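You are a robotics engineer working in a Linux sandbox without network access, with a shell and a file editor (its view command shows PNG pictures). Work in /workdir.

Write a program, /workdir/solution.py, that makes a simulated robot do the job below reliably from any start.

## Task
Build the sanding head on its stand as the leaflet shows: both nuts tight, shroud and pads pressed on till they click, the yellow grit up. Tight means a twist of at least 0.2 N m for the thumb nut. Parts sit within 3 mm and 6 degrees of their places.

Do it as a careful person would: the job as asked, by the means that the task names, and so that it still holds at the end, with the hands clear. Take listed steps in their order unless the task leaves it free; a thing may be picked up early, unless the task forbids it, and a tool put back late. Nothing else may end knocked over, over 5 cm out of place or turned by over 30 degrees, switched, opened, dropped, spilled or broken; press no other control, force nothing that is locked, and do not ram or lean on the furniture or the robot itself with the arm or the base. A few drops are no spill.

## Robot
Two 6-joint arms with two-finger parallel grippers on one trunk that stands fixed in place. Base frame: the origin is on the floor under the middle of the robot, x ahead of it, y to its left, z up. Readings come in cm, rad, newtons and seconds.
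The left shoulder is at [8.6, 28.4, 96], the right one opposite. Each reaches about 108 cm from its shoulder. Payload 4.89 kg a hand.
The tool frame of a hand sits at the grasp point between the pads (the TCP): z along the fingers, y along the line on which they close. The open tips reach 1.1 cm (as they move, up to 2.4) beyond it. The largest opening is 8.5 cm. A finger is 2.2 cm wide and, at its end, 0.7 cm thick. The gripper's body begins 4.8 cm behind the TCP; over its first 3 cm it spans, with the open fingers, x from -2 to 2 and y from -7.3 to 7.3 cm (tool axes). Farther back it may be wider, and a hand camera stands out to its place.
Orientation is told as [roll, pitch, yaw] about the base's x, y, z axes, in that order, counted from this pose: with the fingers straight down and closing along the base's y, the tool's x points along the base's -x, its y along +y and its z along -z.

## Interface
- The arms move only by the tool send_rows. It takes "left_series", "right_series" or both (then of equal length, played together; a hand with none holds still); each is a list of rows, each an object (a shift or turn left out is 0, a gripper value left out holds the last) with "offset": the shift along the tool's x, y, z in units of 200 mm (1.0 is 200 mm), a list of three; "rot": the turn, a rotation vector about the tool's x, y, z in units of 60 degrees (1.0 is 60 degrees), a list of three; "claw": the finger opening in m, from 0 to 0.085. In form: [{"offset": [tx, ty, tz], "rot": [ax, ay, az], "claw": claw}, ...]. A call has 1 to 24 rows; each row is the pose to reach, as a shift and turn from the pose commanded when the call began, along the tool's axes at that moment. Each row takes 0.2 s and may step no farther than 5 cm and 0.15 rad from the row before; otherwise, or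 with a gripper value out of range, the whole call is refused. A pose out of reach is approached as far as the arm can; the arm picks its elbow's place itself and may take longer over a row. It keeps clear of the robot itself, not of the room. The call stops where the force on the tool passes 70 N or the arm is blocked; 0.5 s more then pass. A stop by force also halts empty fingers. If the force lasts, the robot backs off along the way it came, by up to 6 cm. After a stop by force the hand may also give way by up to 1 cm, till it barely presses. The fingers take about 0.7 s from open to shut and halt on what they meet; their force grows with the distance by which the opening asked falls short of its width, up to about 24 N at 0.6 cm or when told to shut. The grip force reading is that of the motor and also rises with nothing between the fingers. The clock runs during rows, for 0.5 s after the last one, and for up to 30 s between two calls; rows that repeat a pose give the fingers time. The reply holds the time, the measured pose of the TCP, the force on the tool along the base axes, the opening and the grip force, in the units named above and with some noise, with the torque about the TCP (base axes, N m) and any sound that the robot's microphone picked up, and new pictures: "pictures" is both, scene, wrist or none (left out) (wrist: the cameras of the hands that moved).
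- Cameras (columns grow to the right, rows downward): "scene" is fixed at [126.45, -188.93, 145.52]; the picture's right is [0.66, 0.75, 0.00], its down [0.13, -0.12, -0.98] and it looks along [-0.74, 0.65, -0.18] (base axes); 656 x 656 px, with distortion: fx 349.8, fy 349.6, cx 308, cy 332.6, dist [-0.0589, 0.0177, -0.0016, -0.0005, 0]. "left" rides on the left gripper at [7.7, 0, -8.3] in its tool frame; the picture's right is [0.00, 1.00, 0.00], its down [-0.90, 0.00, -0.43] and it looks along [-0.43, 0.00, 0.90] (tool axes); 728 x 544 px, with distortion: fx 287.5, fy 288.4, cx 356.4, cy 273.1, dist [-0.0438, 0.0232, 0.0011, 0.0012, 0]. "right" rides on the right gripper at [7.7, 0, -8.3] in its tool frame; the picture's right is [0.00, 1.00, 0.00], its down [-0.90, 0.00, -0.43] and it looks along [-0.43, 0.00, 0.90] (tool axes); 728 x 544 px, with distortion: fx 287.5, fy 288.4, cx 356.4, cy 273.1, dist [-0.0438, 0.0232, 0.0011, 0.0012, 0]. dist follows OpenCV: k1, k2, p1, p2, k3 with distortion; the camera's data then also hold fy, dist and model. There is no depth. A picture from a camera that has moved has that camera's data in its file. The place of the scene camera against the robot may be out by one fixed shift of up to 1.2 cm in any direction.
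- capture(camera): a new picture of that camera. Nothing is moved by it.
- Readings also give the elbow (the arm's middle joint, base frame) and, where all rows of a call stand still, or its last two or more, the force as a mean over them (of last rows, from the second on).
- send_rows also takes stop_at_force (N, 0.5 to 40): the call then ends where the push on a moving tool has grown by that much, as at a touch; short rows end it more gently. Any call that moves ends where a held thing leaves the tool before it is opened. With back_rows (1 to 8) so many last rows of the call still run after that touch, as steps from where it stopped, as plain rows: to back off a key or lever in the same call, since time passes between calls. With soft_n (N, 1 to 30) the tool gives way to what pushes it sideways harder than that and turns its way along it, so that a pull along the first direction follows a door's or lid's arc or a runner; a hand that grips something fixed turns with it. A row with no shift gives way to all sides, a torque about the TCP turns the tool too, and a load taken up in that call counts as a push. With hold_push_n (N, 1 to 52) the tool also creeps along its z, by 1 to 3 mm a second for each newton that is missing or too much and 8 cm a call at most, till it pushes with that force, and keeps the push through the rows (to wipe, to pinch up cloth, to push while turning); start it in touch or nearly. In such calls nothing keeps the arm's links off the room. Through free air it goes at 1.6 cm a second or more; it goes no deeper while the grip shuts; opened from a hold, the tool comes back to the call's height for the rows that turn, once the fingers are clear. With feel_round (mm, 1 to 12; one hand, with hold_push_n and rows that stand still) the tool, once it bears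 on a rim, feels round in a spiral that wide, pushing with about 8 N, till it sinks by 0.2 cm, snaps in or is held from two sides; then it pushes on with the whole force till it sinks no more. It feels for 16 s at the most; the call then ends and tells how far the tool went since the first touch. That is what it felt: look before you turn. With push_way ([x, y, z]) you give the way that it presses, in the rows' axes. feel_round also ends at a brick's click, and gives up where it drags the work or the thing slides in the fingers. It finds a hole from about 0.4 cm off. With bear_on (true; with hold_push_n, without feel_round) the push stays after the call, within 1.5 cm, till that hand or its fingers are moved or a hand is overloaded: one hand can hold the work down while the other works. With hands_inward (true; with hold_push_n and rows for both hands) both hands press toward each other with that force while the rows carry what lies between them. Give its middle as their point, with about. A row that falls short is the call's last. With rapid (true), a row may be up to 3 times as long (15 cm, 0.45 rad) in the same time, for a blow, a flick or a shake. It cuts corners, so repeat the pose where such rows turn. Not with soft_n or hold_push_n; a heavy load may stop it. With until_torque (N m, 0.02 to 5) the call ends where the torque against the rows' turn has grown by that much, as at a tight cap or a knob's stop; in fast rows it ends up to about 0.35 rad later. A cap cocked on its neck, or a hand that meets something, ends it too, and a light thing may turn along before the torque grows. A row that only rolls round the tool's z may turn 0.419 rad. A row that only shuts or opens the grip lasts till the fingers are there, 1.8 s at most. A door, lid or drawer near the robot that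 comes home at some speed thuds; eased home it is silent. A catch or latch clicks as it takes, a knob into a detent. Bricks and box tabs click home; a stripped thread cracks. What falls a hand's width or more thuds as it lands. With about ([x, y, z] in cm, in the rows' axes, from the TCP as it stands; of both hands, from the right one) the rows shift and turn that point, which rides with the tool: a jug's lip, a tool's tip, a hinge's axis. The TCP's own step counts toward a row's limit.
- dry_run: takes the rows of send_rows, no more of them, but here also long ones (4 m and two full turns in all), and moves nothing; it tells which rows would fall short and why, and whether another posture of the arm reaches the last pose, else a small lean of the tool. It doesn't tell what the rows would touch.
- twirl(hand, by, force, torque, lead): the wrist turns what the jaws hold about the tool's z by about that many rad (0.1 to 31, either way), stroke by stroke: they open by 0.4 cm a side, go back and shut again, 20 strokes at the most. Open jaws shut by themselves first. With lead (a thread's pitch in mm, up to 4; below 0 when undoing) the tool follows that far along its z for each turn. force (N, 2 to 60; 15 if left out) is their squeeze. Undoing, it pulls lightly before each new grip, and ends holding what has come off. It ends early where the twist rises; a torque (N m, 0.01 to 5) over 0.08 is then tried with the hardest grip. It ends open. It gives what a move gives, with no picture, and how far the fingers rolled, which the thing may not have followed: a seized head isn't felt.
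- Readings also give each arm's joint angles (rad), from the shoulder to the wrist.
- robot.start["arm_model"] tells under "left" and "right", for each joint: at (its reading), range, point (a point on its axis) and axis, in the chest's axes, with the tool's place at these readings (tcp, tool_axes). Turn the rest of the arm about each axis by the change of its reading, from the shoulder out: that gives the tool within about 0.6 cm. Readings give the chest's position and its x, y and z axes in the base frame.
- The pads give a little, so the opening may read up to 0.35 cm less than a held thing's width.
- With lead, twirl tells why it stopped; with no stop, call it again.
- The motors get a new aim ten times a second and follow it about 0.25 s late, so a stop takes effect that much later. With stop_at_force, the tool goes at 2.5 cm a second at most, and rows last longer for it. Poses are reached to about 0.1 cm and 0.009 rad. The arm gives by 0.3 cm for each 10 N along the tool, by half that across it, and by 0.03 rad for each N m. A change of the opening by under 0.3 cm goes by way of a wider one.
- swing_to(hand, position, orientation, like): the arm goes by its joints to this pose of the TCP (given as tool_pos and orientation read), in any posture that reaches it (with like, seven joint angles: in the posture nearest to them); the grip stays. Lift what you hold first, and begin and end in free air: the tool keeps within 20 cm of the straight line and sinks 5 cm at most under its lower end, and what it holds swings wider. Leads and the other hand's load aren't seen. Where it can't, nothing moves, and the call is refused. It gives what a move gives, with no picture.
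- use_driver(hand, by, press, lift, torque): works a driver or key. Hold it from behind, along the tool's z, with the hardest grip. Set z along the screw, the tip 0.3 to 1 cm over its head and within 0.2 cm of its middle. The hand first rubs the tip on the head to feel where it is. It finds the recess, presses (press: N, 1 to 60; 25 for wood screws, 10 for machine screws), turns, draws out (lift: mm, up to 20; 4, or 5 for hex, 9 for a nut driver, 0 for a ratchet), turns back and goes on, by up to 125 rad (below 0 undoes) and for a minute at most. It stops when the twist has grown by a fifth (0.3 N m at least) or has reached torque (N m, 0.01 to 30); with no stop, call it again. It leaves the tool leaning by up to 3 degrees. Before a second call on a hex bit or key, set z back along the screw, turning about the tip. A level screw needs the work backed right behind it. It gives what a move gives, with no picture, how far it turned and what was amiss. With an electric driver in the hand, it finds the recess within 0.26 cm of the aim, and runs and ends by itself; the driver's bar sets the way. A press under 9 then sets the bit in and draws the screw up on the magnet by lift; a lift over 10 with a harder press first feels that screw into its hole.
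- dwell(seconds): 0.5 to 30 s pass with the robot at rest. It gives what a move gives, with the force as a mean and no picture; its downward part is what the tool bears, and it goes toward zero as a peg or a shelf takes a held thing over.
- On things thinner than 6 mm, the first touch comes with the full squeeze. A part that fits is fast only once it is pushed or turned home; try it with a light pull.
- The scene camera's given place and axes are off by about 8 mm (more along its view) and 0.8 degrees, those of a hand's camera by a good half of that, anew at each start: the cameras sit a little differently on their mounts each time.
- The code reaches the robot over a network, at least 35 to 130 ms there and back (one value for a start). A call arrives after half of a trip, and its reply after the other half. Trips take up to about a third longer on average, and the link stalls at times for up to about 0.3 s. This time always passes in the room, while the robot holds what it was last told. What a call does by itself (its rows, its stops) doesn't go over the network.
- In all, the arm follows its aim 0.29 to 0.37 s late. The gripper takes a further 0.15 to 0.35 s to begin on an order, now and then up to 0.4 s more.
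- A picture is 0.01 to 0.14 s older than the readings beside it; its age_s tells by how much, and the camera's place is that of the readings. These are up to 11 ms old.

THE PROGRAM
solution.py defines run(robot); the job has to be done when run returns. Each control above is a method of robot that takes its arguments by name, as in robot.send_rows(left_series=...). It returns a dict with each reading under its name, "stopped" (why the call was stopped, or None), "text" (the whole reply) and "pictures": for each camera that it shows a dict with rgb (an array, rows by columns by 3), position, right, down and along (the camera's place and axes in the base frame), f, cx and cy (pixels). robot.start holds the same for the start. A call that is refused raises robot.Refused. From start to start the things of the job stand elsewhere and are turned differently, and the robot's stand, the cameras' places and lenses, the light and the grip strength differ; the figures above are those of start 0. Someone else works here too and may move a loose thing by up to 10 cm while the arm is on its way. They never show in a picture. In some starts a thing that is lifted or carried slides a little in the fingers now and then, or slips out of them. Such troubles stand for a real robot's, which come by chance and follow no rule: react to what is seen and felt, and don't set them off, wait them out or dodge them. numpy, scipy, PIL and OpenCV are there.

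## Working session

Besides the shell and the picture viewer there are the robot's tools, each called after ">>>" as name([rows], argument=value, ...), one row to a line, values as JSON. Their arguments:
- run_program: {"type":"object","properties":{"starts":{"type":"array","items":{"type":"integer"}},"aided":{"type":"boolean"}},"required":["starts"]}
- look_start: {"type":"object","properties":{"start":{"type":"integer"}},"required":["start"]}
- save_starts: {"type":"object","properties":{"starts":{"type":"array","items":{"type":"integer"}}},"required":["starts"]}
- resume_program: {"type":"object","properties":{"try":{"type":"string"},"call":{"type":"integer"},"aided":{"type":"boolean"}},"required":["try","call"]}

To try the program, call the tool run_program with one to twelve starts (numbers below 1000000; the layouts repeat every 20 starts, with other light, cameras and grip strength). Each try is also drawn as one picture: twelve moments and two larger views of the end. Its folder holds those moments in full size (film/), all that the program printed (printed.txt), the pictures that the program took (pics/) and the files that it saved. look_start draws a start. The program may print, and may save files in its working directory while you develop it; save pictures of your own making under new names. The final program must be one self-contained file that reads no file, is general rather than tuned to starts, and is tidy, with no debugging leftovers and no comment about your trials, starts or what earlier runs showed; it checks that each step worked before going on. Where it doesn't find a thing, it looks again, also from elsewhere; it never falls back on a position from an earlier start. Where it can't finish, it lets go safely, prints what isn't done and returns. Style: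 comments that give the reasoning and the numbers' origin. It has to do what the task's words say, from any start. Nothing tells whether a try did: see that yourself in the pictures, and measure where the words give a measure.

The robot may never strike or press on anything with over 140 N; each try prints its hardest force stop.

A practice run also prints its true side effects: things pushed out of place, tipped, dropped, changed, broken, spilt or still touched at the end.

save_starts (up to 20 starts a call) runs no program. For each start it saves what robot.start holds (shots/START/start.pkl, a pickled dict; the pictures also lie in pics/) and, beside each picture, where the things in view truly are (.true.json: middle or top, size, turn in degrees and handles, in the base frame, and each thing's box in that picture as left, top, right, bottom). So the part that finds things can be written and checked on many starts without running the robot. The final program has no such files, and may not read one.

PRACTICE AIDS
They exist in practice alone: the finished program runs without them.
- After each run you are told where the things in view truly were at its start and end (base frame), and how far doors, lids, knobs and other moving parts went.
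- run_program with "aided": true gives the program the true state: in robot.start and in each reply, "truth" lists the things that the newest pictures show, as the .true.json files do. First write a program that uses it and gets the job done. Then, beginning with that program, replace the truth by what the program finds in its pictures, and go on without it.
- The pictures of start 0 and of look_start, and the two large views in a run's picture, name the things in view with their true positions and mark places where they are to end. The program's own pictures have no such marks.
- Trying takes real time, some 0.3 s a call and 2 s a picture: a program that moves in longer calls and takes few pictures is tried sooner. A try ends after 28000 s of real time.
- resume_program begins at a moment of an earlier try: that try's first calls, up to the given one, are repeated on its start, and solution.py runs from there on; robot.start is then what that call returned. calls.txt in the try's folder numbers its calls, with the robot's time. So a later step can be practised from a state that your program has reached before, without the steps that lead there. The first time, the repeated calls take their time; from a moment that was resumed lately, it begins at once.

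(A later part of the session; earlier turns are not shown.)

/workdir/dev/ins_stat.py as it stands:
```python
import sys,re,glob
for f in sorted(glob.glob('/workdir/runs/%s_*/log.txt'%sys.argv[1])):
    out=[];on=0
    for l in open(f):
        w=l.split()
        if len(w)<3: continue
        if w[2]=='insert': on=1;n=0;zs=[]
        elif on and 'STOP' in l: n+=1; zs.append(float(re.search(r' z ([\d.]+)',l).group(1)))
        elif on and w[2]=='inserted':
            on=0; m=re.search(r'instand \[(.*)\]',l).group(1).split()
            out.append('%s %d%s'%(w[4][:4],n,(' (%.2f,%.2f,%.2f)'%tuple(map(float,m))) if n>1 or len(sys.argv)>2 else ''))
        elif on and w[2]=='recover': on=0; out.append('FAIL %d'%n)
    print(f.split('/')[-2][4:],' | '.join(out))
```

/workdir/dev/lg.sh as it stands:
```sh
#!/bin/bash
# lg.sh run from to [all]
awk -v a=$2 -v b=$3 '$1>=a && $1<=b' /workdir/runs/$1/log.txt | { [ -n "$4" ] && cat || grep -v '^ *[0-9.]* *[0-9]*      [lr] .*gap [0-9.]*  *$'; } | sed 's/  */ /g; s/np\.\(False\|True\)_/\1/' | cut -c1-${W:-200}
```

View /workdir/runs/017_start19/film.png

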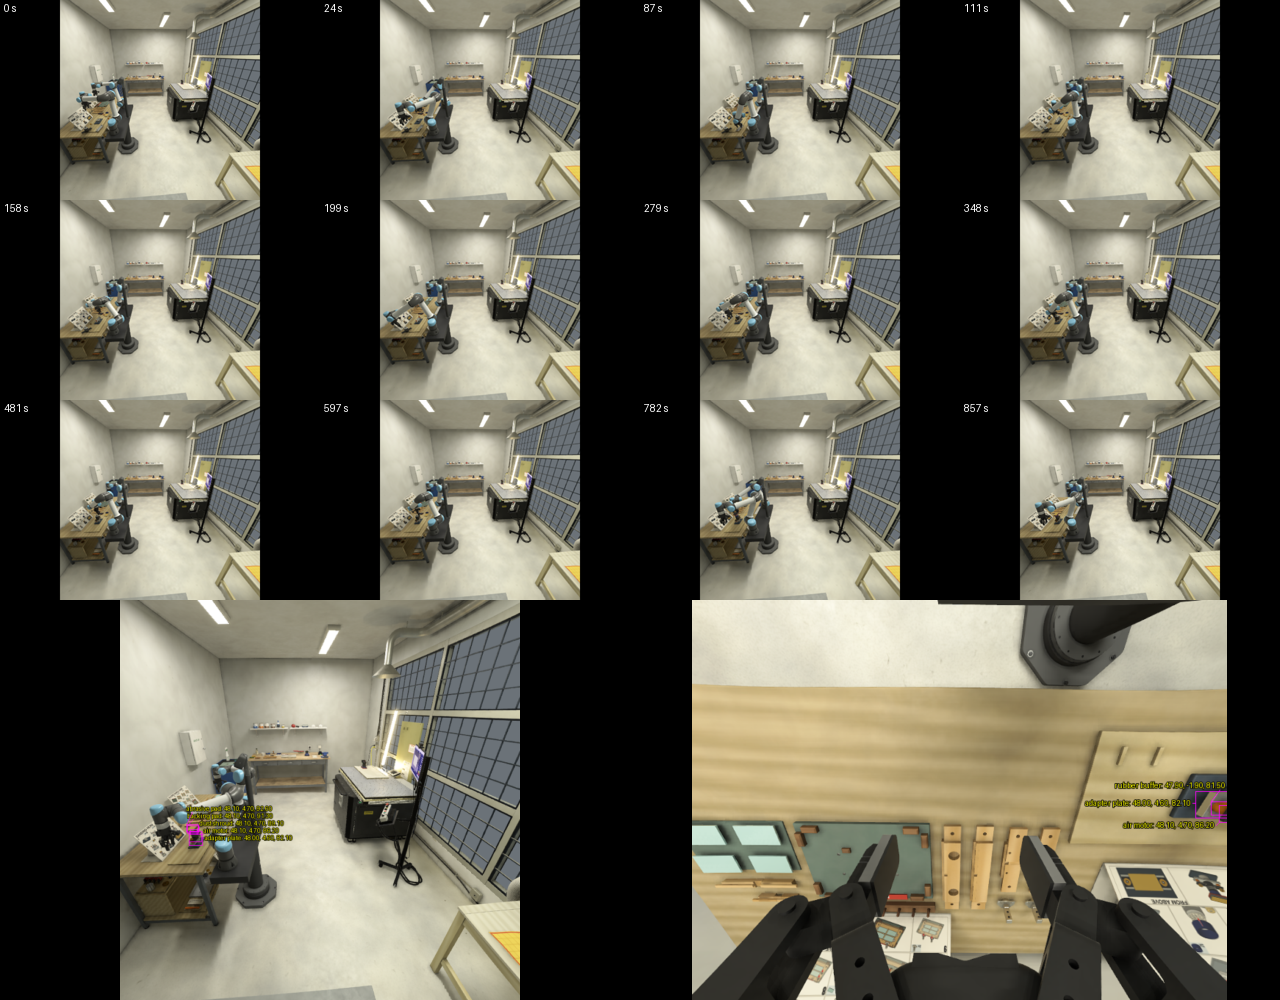

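```bash
cd /workdir; dev/lg.sh 017_start15 40 135; echo ....; dev/lg.sh 017_start15 790 850; echo S16; dev/lg.sh 017_start16 135 175; echo S17; dev/lg.sh 017_start17 80 110; python3 dev/ins_stat.py 017
```

```text
 47.4 41 stock 16 missing [] []
 47.4 42 stand ERR [-0.09 0.1 0.01] tilt 0.0/0 yaw -45.0/-45.0 [array([-0.07, -0.31, 0.27, 0. , -0. , 0. ]), array([-0.19, -0.01, 0.66, 0. , 0. , -0. ])]
 47.4 42 abrasive pad 0.81 [20.52 -8.5 1.27] 0
 47.4 42 dust shroud 0.78 [29.19 13.05 0.76] 15
 47.4 42 rubber buffer 0.84 [20.02 11.51 1.06] 0
 47.4 42 rubber buffer 0.80 [12.8 -9.9 1.06] 0
 47.4 42 thumb nut 0.60 [ 6.41 -17.5 -0.47] 0
 47.4 42 thumb nut 0.77 [12.32 9.29 0.75] 0
 47.4 42 air motor 0.66 [-27.7 5.39 5.39] 1
 47.4 42 adapter plate 0.67 [-14.99 -0. 2.8 ] 0
 47.4 42 backing pad 0.87 [1.41 9.93 0.65] 0
 47.4 42 dust fan 0.78 [29.68 -9.72 0.43] 26
 47.4 42 take
 47.4 43 grip dust shroud pitched ('right', 'w 6.0 lean 10 yaw -153')
 88.3 43 confirm dust shroud True 0.62 [15] ERR [-0.16 0.07 -0.03] tilt 14.6/14 yaw -50.7/-73.0
 88.3 44 grip dust shroud pitched ('right', 'w 6.0 lean 10 yaw -154')
 93.4 45 confirm dust shroud True 0.68 [15, 16] ERR [-0.16 0.08 0.12] tilt 14.1/14 yaw -32.9/-73.0
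 93.4 46 grip dust shroud pitched ('right', 'w 6.0 lean 19 yaw -154')
 99.7 46 r 4 [4] err [-0.07 -0.15 0.35] z 78.01 F [0.9 0.4 1.3] T [-0.02 0. -0.02] gap 7.5 STOP 4 (right hand): force 
 101.2 46 >> trouble: a finger met something by the dust shroud
 101.2 46 recover
 101.2 46 take
 101.2 47 grip dust shroud pitched ('right', 'w 6.0 lean 19 yaw 152')
 104.5 47 confirm dust shroud True 0.78 [17] ERR [-0.1 0.08 0.12] tilt 14.1/14 yaw -33.0/-73.0
 104.5 48 grip dust shroud pitched ('right', 'w 6.0 lean 19 yaw 152')
 107.2 48 confirm dust shroud True 0.81 [17, 18] ERR [-0.05 0.1 -0.03] tilt 14.1/14 yaw -30.2/-73.0
 107.2 49 grip dust shroud pitched ('right', 'w 6.0 lean 27 yaw 165')
 110.1 49 confirm dust shroud True 0.82 [17, 18, 19] ERR [-0.04 0.09 -0.05] tilt 14.1/14 yaw -26.1/-73.0
 110.1 50 grip dust shroud pitched ('right', 'w 6.0 lean 27 yaw 165')
 119.6 50 lift
 121.5 50 set_down
 132.5 51 r 18 [4] err [ 0. -0.09 0.91] z 77.60 F [-0.2 -0.1 0.5] T [0. 0.01 0.03] gap 5.87 STOP 12 (right hand): force 
....
 791.1 79 head True [78, 79] stand [-0.11 0.05 0.01] | plate [ 0.07 0.14 -0.04] | motor [-0.08 0.13 0.01]
 791.1 79 inspected dust shroud [ 0.05 -0.02 0.07] ERR [-0.04 0.1 -0.02] tilt 0.0/0 yaw -20.3/-50.0
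 791.1 79 press
 794.1 79 head True [80] stand [-0.07 0.03 0.01] | plate [ 0. 0.08 -0.04] | motor [-0.15 0.2 0.01]
 800.5 79 r 24 [12] err [0.04 0.03 1.35] z 92.49 F [ 0.3 -0.7 1.7] T [-0.02 0.05 0. ] gap 4.95 STOP 16 (right hand): force snap
 804.4 80 head True [81, 82] stand [-0.08 0.03 0.01] | plate [-0.02 0.07 -0.04] | motor [-0.18 0.22 0.01]
 804.4 80 inspected dust shroud [ 0.14 -0.15 0. ] ERR [-0.04 0.07 0.01] tilt 0.0/0 yaw -24.6/-50.0
 804.4 80 >> done: fit and press the dust shroud
 804.4 80 take
 804.4 80 grip backing pad straight None
 804.4 80 take
 804.4 80 grip backing pad pitched ('right', 'w 5.8 lean 10 yaw 134')
 807.1 80 confirm backing pad True 0.82 [83] ERR [-0.08 0.07 -0.04] tilt 0.4/0 yaw -45.4/134.0
 807.1 81 grip backing pad pitched ('right', 'w 5.8 lean 10 yaw 135')
 809.2 81 confirm backing pad True 0.77 [83, 84] ERR [-0.07 0.12 0.06] tilt 0.0/0 yaw -45.7/134.0
 809.2 82 grip backing pad pitched ('right', 'w 5.8 lean 10 yaw 134')
 818.1 82 lift
 820.3 82 set_down
 820.3 84 >> trouble: no clear path for the right hand
 820.3 84 recover
 824.0 84 lift
 825.9 84 set_down
 842.4 85 r 24 [4] err [0.04 0.03 1.01] z 77.54 F [-0.2 0.2 1.1] T [-0.02 -0.04 0.02] gap 5.79 STOP 18 (right hand): force 
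 846.7 85 confirm backing pad True 0.84 [85] ERR [-0.02 0.13 0.07] tilt 0.1/0 yaw 0.4/-180.0
 846.7 85 take
 846.7 85 grip backing pad straight ('right', 'w 5.8 lean 0 yaw -180')
 848.4 85 confirm backing pad True 0.62 [86] ERR [-0.01 0.07 0.07] tilt 0.1/0 yaw 0.3/-180.0
 848.4 85 grip backing pad straight ('right', 'w 5.8 lean 0 yaw -180')
S16
 136.7 44 inserted adapter plate left intool [ 0.01 -0.06 0. ] instand [-0.01 -0.06 -0. ]
 141.8 44 head True [21, 22] stand [ 0.02 -0.05 0.04]
 141.8 44 inspected adapter plate [ 0.01 -0.04 0. ] ERR [ 0.12 -0.09 -0.01] tilt 0.0/0 yaw -44.9/-45.0
 141.8 44 >> done: fit the adapter plate
 141.8 44 take
 141.8 44 grip rubber buffer straight ('left', 'w 2.2 lean 0 yaw 135')
 144.2 45 confirm rubber buffer True 0.75 [23] ERR [ 0.04 -0.08 -0. ] tilt 0.4/0 yaw -51.0/-96.0
 144.2 45 grip rubber buffer straight ('left', 'w 2.2 lean 0 yaw 135')
 146.5 45 confirm rubber buffer False 0.75 [23, 24] ERR [ 4.94 -4.18 -0. ] tilt 0.4/0 yaw -51.0/-100.0
 146.5 45 >> trouble: the rubber buffer isn't where it was
 146.5 45 recover
 146.5 45 find_head
 151.5 46 head True [25, 26] stand [ 0.05 -0.03 0.04] | plate [ 0.15 -0.09 -0.01]
 151.5 46 review 1
 151.5 46 head True [25, 26] stand [ 0.05 -0.03 0.04] | plate [ 0.15 -0.09 -0.01]
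 151.5 46 take_stock
 157.8 48 stock 3 missing [] [('uffer', '0.82', '[ 0.11 -0.03 0.04] tilt 0.0/0 yaw -30.4/-100.0')]
 157.8 48 take
 157.8 48 grip rubber buffer straight ('left', 'w 2.2 lean 0 yaw 150')
 161.9 49 confirm rubber buffer True 0.74 [30] ERR [ 0.09 -0.04 0.04] tilt 0.0/0 yaw -28.9/-100.0
 161.9 49 grip rubber buffer straight ('left', 'w 2.2 lean 0 yaw 150')
 164.0 49 confirm rubber buffer True 0.81 [30, 31] ERR [ 0.09 -0.03 0.04] tilt 0.0/0 yaw -31.4/-100.0
 164.0 49 grip rubber buffer straight ('left', 'w 2.2 lean 0 yaw 150')
 171.9 50 hold 32 rubber buffer False q 0.68 mid [ 0.02 -0. 1.89] axis [ 0.12 -0.37] free [-0.03 -0. 0.04] [-0.16 -0.38] ERR [ 0.07 -0.05 0.05] tilt 0.2/0 yaw -31.3/-101.0
 171.9 50 lift
 174.2 50 line_up
S17
 86.9 41 confirm dust shroud False 0.78 [14] ERR [-4.1 -3.21 0.72] tilt 16.5/0 yaw -40.8/158.0
 86.9 41 >> trouble: the dust shroud isn't where it was
 86.9 41 recover
 86.9 41 take_stock
 94.6 43 stock 3 missing [] [('hroud', '0.66', '[0.02 0.1 0.02] tilt 0.0/0 yaw -78.5/158.0')]
 94.6 43 take
 94.6 44 grip air motor pitched ('right', 'w 5.8 lean 21 yaw -62')
 100.8 44 confirm air motor True 0.58 [18] ERR [-0.03 0.11 -0.14] tilt 89.6/90 yaw -149.2/-149.0
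 100.8 45 grip air motor pitched ('right', 'w 5.8 lean 21 yaw -62')
 104.5 46 confirm air motor True 0.62 [18, 19] ERR [-0.04 0.09 -0.21] tilt 90.2/90 yaw -149.1/-149.0
 104.5 47 grip air motor pitched ('right', 'w 5.8 lean 22 yaw -62')
start12 plat 0 | buff 5 (-0.08,0.06,0.02) | buff 8 (-0.07,-0.03,-0.03) | moto 0 | nut 1 | nut 2 (0.00,-0.13,0.76) | fan 0 | shro 0 | pad 1 | pad 1
start15 plat 0 | buff 1 | buff 1 | moto 0 | nut 1 | nut 1 | fan 0 | shro 0 | pad 0 | pad 0
start16 plat 0 | buff 0 | buff 0 | moto 1 | nut 0 | nut 0 | fan 0 | shro 0 | pad 0 | pad 0
start17 plat 0 | buff 2 (-0.11,-0.03,-0.04) | buff 1 | moto 0 | nut 3 (0.06,-0.07,0.72) | nut 1 | fan 0 | shro 0 | pad 2 (0.09,0.11,0.16) | pad 0
start18 plat 0 | buff 0 | buff 8 (0.18,0.04,-0.07) | moto 0 | nut 1 | nut 2 (0.01,-0.05,0.73) | fan 0 | shro 0 | pad 1 | pad 1
start19 plat 0 | buff 2 (-0.08,-0.13,-0.01) | buff 1 | moto 2 (-0.05,0.13,0.01) | nut 0 | nut 1 | fan 0 | shro 0 | pad 2 (0.19,0.06,0.13) | pad 0
start6 plat 0 | buff 2 (0.04,0.08,-0.04) | buff 12 (-0.01,0.15,-0.02) | moto 0 | nut 0 | nut 1 | fan 0 | shro 0 | pad 0 | pad 0
```

>>> run_program(starts=[120,121,122,123,124,125,126], aided=true)

```text
start 120: the program ran to its end; ended at 904 s after 494 calls; force stops 0; side effects: none; picture: runs/018_start120/film.png
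truly, at the start (base frame, cm): adapter plate middle [48.7, 21.1, 78.1], turned 26.0 degrees; air motor middle [43.8, 38.8, 79.4], turned 74.0 degrees; rubber buffer middle [61.8, -11.6, 75.1], turned 118.0 degrees; rubber buffer middle [41.9, 7.3, 75.1], turned -92.0 degrees; dust fan middle [78.5, 11.6, 75.8], turned -11.0 degrees; thumb nut middle [60.9, 25.2, 76.0], turned -64.0 degrees; thumb nut middle [48.4, 9.5, 76.0], turned -73.0 degrees; dust shroud middle [88.6, -5.1, 76.1], turned 139.0 degrees; backing pad middle [77.1, -2.1, 75.9], turned -45.0 degrees; abrasive pad middle [71.1, -8.1, 76.5], turned -45.0 degrees; leaflet middle [80.6, 35.4, 87.3], turned -47.0 degrees; wrist stand middle [62.6, 12.4, 77.7], turned -45.0 degrees; sanding head kit board middle [62.6, 12.4, 75.0], turned -45.0 degrees
truly, at the end (base frame, cm): adapter plate middle [62.6, 12.3, 82.1], turned -46.0 degrees; air motor middle [62.7, 12.3, 86.2], turned -47.0 degrees; rubber buffer middle [67.1, 7.6, 81.5], turned 126.0 degrees; thumb nut middle [67.1, 7.6, 84.2], turned -1.0 degrees; dust shroud middle [62.7, 12.3, 89.1], turned 154.0 degrees; backing pad middle [62.7, 12.3, 91.3], turned -46.0 degrees; abrasive pad middle [62.7, 12.3, 92.6], turned -46.0 degrees
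494 nut twisted to 0.39 N m
712 nut twisted to 0.35 N m
718 trouble: the dust fan isn't where it was
END undone 0 clock 904 cpu 94 calls 393 pics 101

start 121: the program ran to its end; ended at 1109 s after 596 calls; force stops 0; side effects: none; picture: runs/018_start121/film.png
truly, at the start (base frame, cm): adapter plate middle [75.0, 14.9, 78.1], turned -39.0 degrees; air motor middle [46.7, 20.7, 76.9], turned 45.0 degrees; rubber buffer middle [76.6, -14.9, 76.3], turned -97.0 degrees; rubber buffer middle [85.9, 2.0, 76.3], turned 65.0 degrees; dust fan middle [62.6, -13.9, 74.6], turned 101.0 degrees; thumb nut middle [74.2, -25.5, 74.8], turned 35.0 degrees; thumb nut middle [56.3, -6.9, 74.8], turned -180.0 degrees; dust shroud middle [105.7, -5.4, 75.3], turned -5.0 degrees; backing pad middle [91.2, -16.3, 75.9], turned -45.0 degrees; abrasive pad middle [85.2, -22.3, 76.5], turned -45.0 degrees; wrist stand middle [76.7, -1.8, 77.7], turned -45.0 degrees; leaflet middle [92.4, 20.5, 87.3], turned -46.0 degrees; sanding head kit board middle [76.7, -1.8, 75.0], turned -45.0 degrees
truly, at the end (base frame, cm): adapter plate middle [76.6, -1.7, 82.1], turned -46.0 degrees; air motor middle [76.5, -1.7, 86.2], turned -46.0 degrees; rubber buffer middle [72.2, 3.0, 81.5], turned -94.0 degrees; rubber buffer middle [81.0, -6.4, 81.5], turned 65.0 degrees; dust fan middle [76.6, -1.7, 89.2], turned 104.0 degrees; thumb nut middle [81.1, -6.4, 84.2], turned 44.0 degrees; thumb nut middle [72.1, 3.0, 84.2], turned 159.0 degrees; dust shroud middle [76.5, -1.7, 89.1], turned 63.0 degrees; backing pad middle [76.5, -1.7, 91.3], turned -46.0 degrees; abrasive pad middle [76.5, -1.7, 92.6], turned -46.0 degrees
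698 nut twisted to 0.32 N m
927 nut twisted to 0.31 N m
END undone 0 clock 1109 cpu 85 calls 504 pics 92

start 122: the program ran to its end; ended at 913 s after 481 calls; force stops 0; side effects: none; picture: runs/018_start122/film.png
truly, at the start (base frame, cm): adapter plate middle [50.4, 8.4, 78.1], turned 30.0 degrees; air motor middle [39.5, 13.7, 79.9], turned 53.0 degrees; rubber buffer middle [43.4, -4.2, 75.1], turned -175.0 degrees; rubber buffer middle [50.1, 18.6, 76.3], turned 149.0 degrees; dust fan middle [59.1, -22.6, 74.6], turned 150.0 degrees; thumb nut middle [66.3, -29.8, 74.8], turned 75.0 degrees; thumb nut middle [79.6, -9.9, 76.0], turned 120.0 degrees; dust shroud middle [85.1, -17.8, 76.5], turned 156.0 degrees; backing pad middle [75.1, 1.7, 75.9], turned -49.0 degrees; abrasive pad middle [74.6, -25.8, 76.5], turned -45.0 degrees; leaflet middle [79.8, 20.2, 87.3], turned -42.0 degrees; wrist stand middle [66.1, -5.3, 77.7], turned -45.0 degrees; sanding head kit board middle [66.1, -5.3, 75.0], turned -45.0 degrees
truly, at the end (base frame, cm): adapter plate middle [66.1, -5.3, 82.1], turned -46.0 degrees; air motor middle [66.2, -5.4, 86.2], turned -47.0 degrees; rubber buffer middle [70.6, -10.0, 81.5], turned -163.0 degrees; rubber buffer middle [61.7, -0.6, 81.5], turned 140.0 degrees; dust fan middle [66.1, -5.3, 89.2], turned 163.0 degrees; thumb nut middle [61.6, -0.6, 84.2], turned 65.0 degrees; thumb nut middle [70.6, -10.0, 84.2], turned 120.0 degrees; dust shroud middle [66.2, -5.4, 89.1], turned 170.0 degrees; backing pad middle [66.2, -5.4, 91.3], turned -46.0 degrees; abrasive pad middle [66.2, -5.4, 92.6], turned -46.0 degrees
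truly, parts that move: sander head turns from 0 (shut) to 70 (open) degrees: -0 at the start, -0 to -0 on the way, -0 at the end; forearm link turns from 0 (shut) to 90 (open) degrees: -0 at the start, -0 to -0 on the way, -0 at the end
96 trouble: the left hand didn't arrive: stopped in row 9 (left hand): the held thing left the tool; the commanded pose is now the measured one
523 nut twisted to 0.35 N m
741 nut twisted to 0.32 N m
END undone 0 clock 913 cpu 87 calls 387 pics 94

start 123: the program ran to its end; ended at 277 s after 144 calls; force stops 0; side effects: none; picture: runs/018_start123/film.png
truly, at the start (base frame, cm): adapter plate middle [67.7, 15.6, 78.1], turned -134.0 degrees; air motor middle [58.8, 22.5, 80.6], turned 30.0 degrees; rubber buffer middle [48.7, 4.8, 75.0], turned 140.0 degrees; rubber buffer middle [89.1, -25.6, 75.1], turned -176.0 degrees; dust fan middle [86.7, -2.8, 75.8], turned -134.0 degrees; thumb nut middle [68.3, -7.5, 76.0], turned -102.0 degrees; thumb nut middle [57.1, 9.1, 76.0], turned -83.0 degrees; dust shroud middle [104.5, -6.2, 75.3], turned 133.0 degrees; backing pad middle [89.4, -14.6, 75.9], turned 136.0 degrees; abrasive pad middle [81.7, -18.7, 76.5], turned -45.0 degrees; leaflet middle [85.2, 29.4, 87.3], turned -42.0 degrees; wrist stand middle [73.2, 1.8, 77.7], turned -45.0 degrees; sanding head kit board middle [73.2, 1.8, 75.0], turned -45.0 degrees
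truly, at the end (base frame, cm): adapter plate middle [67.7, 15.6, 78.1], turned -133.0 degrees; air motor middle [59.5, 19.6, 80.6], turned 29.0 degrees; rubber buffer middle [59.4, 3.5, 76.3], turned 156.0 degrees; rubber buffer middle [89.1, -25.6, 75.1], turned -176.0 degrees; dust fan middle [86.7, -2.8, 75.8], turned -134.0 degrees; thumb nut middle [68.3, -7.5, 76.0], turned -101.0 degrees; thumb nut middle [57.1, 9.0, 76.0], turned -83.0 degrees; dust shroud middle [50.5, 11.6, 76.5], turned 152.0 degrees; backing pad middle [89.4, -14.6, 75.9], turned 136.0 degrees; abrasive pad middle [81.7, -18.7, 76.5], turned -45.0 degrees
truly, parts that move: sander head turns from 0 (shut) to 70 (open) degrees: -0 at the start, -0 to -0 on the way, -0 at the end
167 trouble: a finger met something by the adapter plate
178 trouble: a finger met something by the adapter plate
190 trouble: a finger met something by the adapter plate
200 trouble: a finger met something by the adapter plate
212 trouble: a finger met something by the adapter plate
223 trouble: a finger met something by the adapter plate
234 trouble: a finger met something by the adapter plate
246 trouble: a finger met something by the adapter plate
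258 trouble: a finger met something by the adapter plate
270 trouble: a finger met something by the adapter plate
270 Giving up: it has gone wrong too often. Not done: fit the adapter plate, fit the rubber buffer, fit the rubber buffer, fit the air motor, fit and tighten the thumb nut, fit and tighten the thumb nut, fit the dust fan, fit and press the dust shroud, fit and press the backing pad, fit and press the abrasive pad.
END undone 10 clock 277 cpu 61 calls 103 pics 41

start 124: the program ran to its end; ended at 1104 s after 631 calls; force stops 0; side effects: none; picture: runs/018_start124/film.png
truly, at the start (base frame, cm): adapter plate middle [50.2, -1.7, 78.0], turned -63.0 degrees; air motor middle [49.3, 18.6, 80.6], turned 45.0 degrees; rubber buffer middle [68.1, 10.3, 76.3], turned -47.0 degrees; rubber buffer middle [66.5, 19.3, 76.3], turned 75.0 degrees; dust fan middle [75.3, 8.8, 75.8], turned 73.0 degrees; thumb nut middle [43.5, 22.3, 74.8], turned -156.0 degrees; thumb nut middle [60.0, -14.1, 74.8], turned -77.0 degrees; dust shroud middle [94.6, -8.7, 76.1], turned 157.0 degrees; backing pad middle [90.0, -18.6, 75.6], turned -65.0 degrees; abrasive pad middle [74.6, -18.7, 76.5], turned -45.0 degrees; leaflet middle [86.9, 24.6, 87.3], turned -44.0 degrees; wrist stand middle [66.1, 1.8, 77.7], turned -45.0 degrees; sanding head kit board middle [66.1, 1.8, 75.0], turned -45.0 degrees
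truly, at the end (base frame, cm): adapter plate middle [66.2, 1.7, 82.1], turned -47.0 degrees; air motor middle [66.2, 1.7, 86.2], turned -47.0 degrees; rubber buffer middle [61.7, 6.4, 81.5], turned -43.0 degrees; rubber buffer middle [70.6, -3.0, 81.5], turned 65.0 degrees; dust fan middle [66.2, 1.6, 89.2], turned 72.0 degrees; thumb nut middle [70.7, -3.0, 84.2], turned 148.0 degrees; thumb nut middle [61.7, 6.4, 84.2], turned -143.0 degrees; dust shroud middle [66.2, 1.7, 89.1], turned 166.0 degrees; backing pad middle [66.2, 1.7, 91.3], turned -47.0 degrees; abrasive pad middle [66.2, 1.7, 92.6], turned -48.0 degrees
truly, parts that move: sander head turns from 0 (shut) to 70 (open) degrees: -0 at the start, -0 to -0 on the way, -0 at the end; forearm link turns from 0 (shut) to 90 (open) degrees: -0 at the start, -0 to -0 on the way, -0 at the end
532 nut twisted to 0.35 N m
781 nut twisted to 0.32 N m
1012 trouble: the backing pad isn't on its seat
END undone 0 clock 1104 cpu 88 calls 532 pics 99

start 125: the program ran to its end; ended at 932 s after 505 calls; force stops 0; side effects: none; picture: runs/018_start125/film.png
truly, at the start (base frame, cm): adapter plate middle [59.3, 32.2, 78.1], turned 47.0 degrees; air motor middle [41.6, 37.5, 79.9], turned -91.0 degrees; rubber buffer middle [44.1, 21.1, 76.3], turned -86.0 degrees; rubber buffer middle [73.5, 26.8, 76.3], turned 51.0 degrees; dust fan middle [80.6, 16.8, 75.8], turned 62.0 degrees; thumb nut middle [50.0, 5.6, 74.8], turned -170.0 degrees; thumb nut middle [67.6, 32.1, 76.0], turned 4.0 degrees; dust shroud middle [91.2, 4.2, 76.5], turned -150.0 degrees; backing pad middle [84.8, -3.3, 75.9], turned 143.0 degrees; abrasive pad middle [74.6, -4.6, 76.5], turned -45.0 degrees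; wrist stand middle [66.1, 15.9, 77.7], turned -45.0 degrees; sanding head kit board middle [66.1, 15.9, 75.0], turned -45.0 degrees; leaflet middle [81.2, 41.0, 87.3], turned -41.0 degrees
truly, at the end (base frame, cm): adapter plate middle [66.1, 16.0, 82.1], turned -46.0 degrees; air motor middle [66.1, 16.1, 86.2], turned -47.0 degrees; rubber buffer middle [70.6, 11.3, 81.5], turned 37.0 degrees; thumb nut middle [61.6, 20.7, 84.2], turned -162.0 degrees; thumb nut middle [70.6, 11.3, 84.2], turned 64.0 degrees; dust shroud middle [66.1, 16.1, 89.1], turned -147.0 degrees; backing pad middle [66.1, 16.1, 91.3], turned 134.0 degrees; abrasive pad middle [66.1, 16.1, 92.6], turned -46.0 degrees
truly, parts that move: sander head turns from 0 (shut) to 70 (open) degrees: -0 at the start, -0 to -0 on the way, -0 at the end; forearm link turns from 0 (shut) to 90 (open) degrees: -0 at the start, -0 to -0 on the way, -0 at the end
554 nut twisted to 0.33 N m
753 nut twisted to 0.31 N m
885 trouble: the abrasive pad has slipped
END undone 0 clock 932 cpu 84 calls 412 pics 93

start 126: the program ran to its end; ended at 831 s after 448 calls; force stops 0; side effects: none; picture: runs/018_start126/film.png
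truly, at the start (base frame, cm): adapter plate middle [48.4, 19.4, 78.1], turned 45.0 degrees; air motor middle [40.8, 28.6, 80.6], turned 51.0 degrees; rubber buffer middle [42.1, -0.8, 75.1], turned 28.0 degrees; rubber buffer middle [64.8, -17.5, 75.1], turned 62.0 degrees; dust fan middle [76.8, 4.2, 75.8], turned -11.0 degrees; thumb nut middle [66.5, 17.2, 76.0], turned -144.0 degrees; thumb nut middle [62.0, 23.3, 76.0], turned -166.0 degrees; dust shroud middle [85.1, -1.3, 76.5], turned 9.0 degrees; backing pad middle [73.5, -5.7, 75.9], turned -45.0 degrees; abrasive pad middle [67.5, -11.7, 76.5], turned -45.0 degrees; leaflet middle [71.6, 37.1, 87.3], turned -53.0 degrees; wrist stand middle [59.0, 8.8, 77.7], turned -45.0 degrees; sanding head kit board middle [59.0, 8.8, 75.0], turned -45.0 degrees
truly, at the end (base frame, cm): adapter plate middle [59.0, 8.9, 82.1], turned -46.0 degrees; air motor middle [59.0, 8.9, 86.2], turned -47.0 degrees; rubber buffer middle [63.5, 4.2, 81.5], turned 59.0 degrees; thumb nut middle [63.5, 4.2, 84.2], turned -79.0 degrees; thumb nut middle [54.5, 13.6, 84.2], turned 161.0 degrees; dust shroud middle [59.0, 8.9, 89.1], turned 5.0 degrees; backing pad middle [59.0, 8.9, 91.3], turned -47.0 degrees; abrasive pad middle [59.0, 8.9, 92.6], turned -47.0 degrees; leaflet middle [71.6, 37.1, 87.3], turned -53.0 degrees
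truly, parts that move: sander head turns from 0 (shut) to 70 (open) degrees: -0 at the start, -0 to -0 on the way, -0 at the end; forearm link turns from 0 (shut) to 90 (open) degrees: -0 at the start, -0 to -0 on the way, -0 at the end
473 nut twisted to 0.29 N m
672 nut twisted to 0.35 N m
END undone 0 clock 831 cpu 79 calls 360 pics 88
```

```bash
cd /workdir; dev/lg.sh 018_start123 40 205; echo; echo S124; dev/lg.sh 018_start124 975 1050
```

```text
 45.8 41 stock 15 missing [] []
 45.8 42 stand ERR [-0.03 0.01 -0.03] tilt 0.0/0 yaw -45.0/-45.0 [array([-0.12, 0.32, 0.14, -0. , -0.01, 0. ]), array([ 0.2 , 0.56, 0.7 , -0.01, 0. , 0. ])]
 45.8 42 abrasive pad 0.79 [20.5 -8.5 1.29] 1
 45.8 42 dust shroud 0.70 [27.81 16.48 0.08] 0
 45.8 42 rubber buffer 0.79 [-19.47 -15.2 -0.15] 90
 45.8 42 rubber buffer 0.69 [30.59 -8.11 -0.13] 0
 45.8 42 thumb nut 0.76 [-16.5 -6.22 0.78] 1
 45.8 42 thumb nut 0.76 [ 3.11 -10.01 0.75] 0
 45.8 42 air motor 0.57 [-24.82 4.5 5.37] 1
 45.8 42 adapter plate 0.68 [-13.6 5.9 2.81] 0
 45.8 42 backing pad 0.84 [23.03 -0.1 0.66] 0
 45.8 42 dust fan 0.74 [12.8 6.3 0.64] 0
 45.8 42 take
 45.8 43 grip dust shroud pitched ('right', 'w 6.0 lean 40 yaw -165')
 86.3 43 confirm dust shroud True 0.77 [14] ERR [-0. 0.03 -0.05] tilt 0.5/0 yaw 0.6/133.0
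 86.3 43 grip dust shroud pitched ('right', 'w 6.0 lean 40 yaw -165')
 90.0 44 confirm dust shroud True 0.69 [14, 15] ERR [-0.01 0.03 -0.03] tilt 0.0/0 yaw -22.5/133.0
 90.0 44 grip dust shroud pitched ('right', 'w 6.0 lean 40 yaw -165')
 98.7 44 lift
 100.7 44 set_down
 110.8 45 r 18 [4] err [-0.02 -0.04 1.02] z 77.59 F [0.3 1. 0.9] T [ 0. 0.04 -0.05] gap 5.88 STOP 10 (right hand): force 
 115.8 45 confirm dust shroud True 0.55 [16] ERR [-0.04 0.09 -0.01] tilt 0.2/0 yaw -7.2/152.0
 115.8 45 take
 115.8 46 grip rubber buffer pitched ('right', 'w 2.2 lean 50 yaw -129')
 119.0 47 confirm rubber buffer True 0.77 [17] ERR [-0.05 0. 0.03] tilt 90.1/90 yaw 140.4/140.0
 119.0 48 grip rubber buffer pitched ('right', 'w 2.2 lean 50 yaw -130')
 123.7 48 confirm rubber buffer True 0.83 [17, 18] ERR [-0.05 0.01 0. ] tilt 89.6/90 yaw 140.4/140.0
 123.7 49 grip rubber buffer pitched ('right', 'w 2.2 lean 50 yaw -130')
 132.5 49 lift
 134.5 49 set_down
 143.6 50 r 19 [4] err [-0.05 0.01 1.04] z 78.11 F [0.5 0.1 0.3] T [ 0. 0.04 -0.02] gap 2.2 STOP 11 (right hand): force 
 146.3 50 take_stock
 152.3 52 stock 3 missing [] [('uffer', '0.82', '[-0.04 -0.01 -0.03] tilt 0.0/0 yaw 163.1/156.0')]
 152.3 52 take
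 152.3 52 grip adapter plate straight ('right', 'w 5.0 lean 0 yaw -133')
 157.4 52 confirm adapter plate True 0.59 [22] ERR [ 0.06 0. -0.11] tilt 0.1/0 yaw 46.5/-134.0
 157.4 52 grip adapter plate straight ('right', 'w 5.0 lean 0 yaw -134')
 160.4 53 confirm adapter plate True 0.72 [22, 23] ERR [ 0.03 -0.02 -0.08] tilt 0.0/0 yaw 46.5/-134.0
 160.4 53 grip adapter plate straight ('right', 'w 5.0 lean 0 yaw -134')
 165.4 53 r 12 [4] err [-0. 0.06 0.14] z 79.17 F [ 0.8 -0.2 -0.3] T [ 0. 0.01 -0.04] gap 6.51 STOP 12 (right hand): force 
 167.3 53 >> trouble: a finger met something by the adapter plate
 167.3 53 recover
 167.3 53 take
 167.3 53 grip adapter plate straight ('right', 'w 5.0 lean 0 yaw -134')
 169.2 53 confirm adapter plate True 0.58 [24] ERR [ 0.02 -0. -0.08] tilt 0.0/0 yaw 46.5/-134.0
 169.2 53 grip adapter plate straight ('right', 'w 5.0 lean 0 yaw -134')
 171.3 54 confirm adapter plate True 0.73 [24, 25] ERR [ 0.03 -0.02 -0.08] tilt 0.0/0 yaw 46.4/-134.0
 171.3 54 grip adapter plate straight ('right', 'w 5.0 lean 0 yaw -134')
 176.0 54 r 11 [4] err [0.03 0.07 0.16] z 79.19 F [ 0.3 -0.4 -0.3] T [ 0. -0.01 -0.03] gap 6.53 STOP 11 (right hand): force 
 178.0 54 >> trouble: a finger met something by the adapter plate
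 178.0 54 recover
 178.0 54 take
 178.0 54 grip adapter plate straight ('right', 'w 5.0 lean 0 yaw -134')
 180.0 54 confirm adapter plate True 0.59 [26] ERR [ 0.04 0.01 -0.08] tilt 0.0/0 yaw 46.5/-134.0
 180.0 54 grip adapter plate straight ('right', 'w 5.0 lean 0 yaw -134')
 182.1 55 confirm adapter plate True 0.74 [26, 27] ERR [ 0.03 -0. -0.08] tilt 0.0/0 yaw 46.5/-134.0
 182.1 55 grip adapter plate straight ('right', 'w 5.0 lean 0 yaw -134')
 187.6 55 r 4 [4] err [0.04 0.04 0.99] z 79.02 F [ 0. 0.6 -0.4] T [ 0. -0.01 -0.02] gap 6.5 STOP 2 (right hand): force 
 189.5 55 >> trouble: a finger met something by the adapter plate
 189.5 55 recover
 189.5 55 take
 189.5 55 grip adapter plate straight ('right', 'w 5.0 lean 0 yaw -134')
 191.4 55 confirm adapter plate True 0.57 [28] ERR [ 0.03 -0. -0.08] tilt 0.0/0 yaw 46.4/-133.0
 191.4 55 grip adapter plate straight ('right', 'w 5.0 lean 0 yaw -134')
 193.6 55 confirm adapter plate True 0.73 [28, 29] ERR [ 0.03 -0.02 -0.08] tilt 0.0/0 yaw 46.4/-133.0
 193.6 55 grip adapter plate straight ('right', 'w 5.0 lean 0 yaw -134')
 198.3 55 r 11 [4] err [ 0.03 -0.04 0.15] z 79.18 F [-0.4 0.5 0.5] T [-0.01 0. -0.03] gap 6.49 STOP 11 (right hand): force 
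 200.2 55 >> trouble: a finger met something by the adapter plate
 200.2 55 recover
 200.2 55 take
 200.2 55 grip adapter plate straight ('right', 'w 5.0 lean 0 yaw -134')
 202.1 56 confirm adapter plate True 0.58 [30] ERR [ 0.02 0.05 -0.08] tilt 0.0/0 yaw 46.4/-133.0
 202.1 56 grip adapter plate straight ('right', 'w 5.0 lean 0 yaw -134')
 204.2 56 confirm adapter plate True 0.74 [30, 31] ERR [ 0.03 0. -0.08] tilt 0.0/0 yaw 46.5/-133.0
 204.2 56 grip adapter plate straight ('right', 'w 5.0 lean 0 yaw -134')

S124
 976.3 82 r 12 [True, 6] err [ 0.02 -0.02 0.44] z 93.70 F [-0.1 -0.5 0.5] T [-0.02 0.01 0.01] gap 5.79 STOP 12 (right hand): force 
 982.4 82 r 12 [True, 6] err [-0.07 0.06 0.36] z 93.62 F [-0.7 1.7 0.6] T [0.03 0.01 0. ] gap 5.79 STOP 12 (right hand): force 
 988.1 82 r 12 [True, 6] err [-0.01 0.01 0.45] z 93.71 F [-0.4 0. 0.7] T [ 0.01 -0.02 0.05] gap 5.79 STOP 12 (right hand): force 
 993.8 82 r 12 [True, 6] err [0.01 0.01 0.45] z 93.71 F [-0.4 0.8 -0.2] T [ 0. -0.03 -0.01] gap 5.79 STOP 11 (right hand): force 
 999.5 82 r 11 [True, 6] err [ 0.02 -0.06 0.44] z 93.70 F [-0.3 0.7 0. ] T [-0.03 0.02 -0.02] gap 5.79 STOP 11 (right hand): force 
1007.1 82 inserted backing pad right intool [ 0.28 0.04 -0.06] instand [-0.28 0.05 0.06]
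1011.6 82 head True [83, 84] stand [-0.03 -0.11 -0. ] | plate [-0.03 -0.08 -0.06] | motor [ 0.19 -0.32 -0.01]
1011.6 82 >> trouble: the backing pad isn't on its seat
1011.6 82 recover
1011.6 82 take
1011.6 82 grip backing pad straight ('right', 'w 5.8 lean 0 yaw 133')
1013.7 83 confirm backing pad True 0.81 [85] ERR [ 0. -0.05 -0.15] tilt 0.2/0 yaw 132.7/-47.0
1013.7 83 grip backing pad straight ('right', 'w 5.8 lean 0 yaw 133')
1015.6 83 confirm backing pad True 0.86 [85, 86] ERR [ 0.01 -0.06 -0.13] tilt 0.2/0 yaw 132.7/-47.0
1015.6 83 grip backing pad straight ('right', 'w 5.8 lean 0 yaw 133')
1023.6 83 hold 87 backing pad False q 0.85 mid [ 0.12 -0.04 1.37] axis [ 0. -0.24] free [-0. 0. 0.01] [ 0.07 -0.3 ] ERR [ 0.03 -0.04 -0.12] tilt 0.2/0 yaw 132.5/-47.0
1023.6 83 lift
1026.1 83 line_up
1027.2 84 hold 88 backing pad True q 0.84 mid [ 0.12 -0.04 1.37] axis [ 0.01 -0.3 ] free [-0. 0. 0.01] [ 0.08 -0.33] ERR [ 0.02 -0.09 -0.07] tilt 0.2/0 yaw 132.5/-47.0
1027.2 84 head True [88] stand [-0.02 -0.07 -0. ] | plate [ 0.01 -0.07 -0.06] | motor [ 0.19 -0.27 -0.01]
1027.2 84 insert
1033.9 84 r 12 [True, 6] err [-0. -0.04 0.47] z 93.63 F [ 0. -0.2 0.5] T [ 0.03 0.04 -0.01] gap 5.8 STOP 11 (right hand): force 
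1039.8 84 r 12 [True, 6] err [-0.08 0.08 0.35] z 93.51 F [-0.9 0.8 0.6] T [ 0.03 0.05 -0.02] gap 5.8 STOP 12 (right hand): force 
1044.7 84 r 13 [True, 6] err [ 0.07 -0.02 0.47] z 93.63 F [-0.3 -0.3 0.3] T [ 0.03 -0.01 0. ] gap 5.8 STOP 13 (right hand): force 
```

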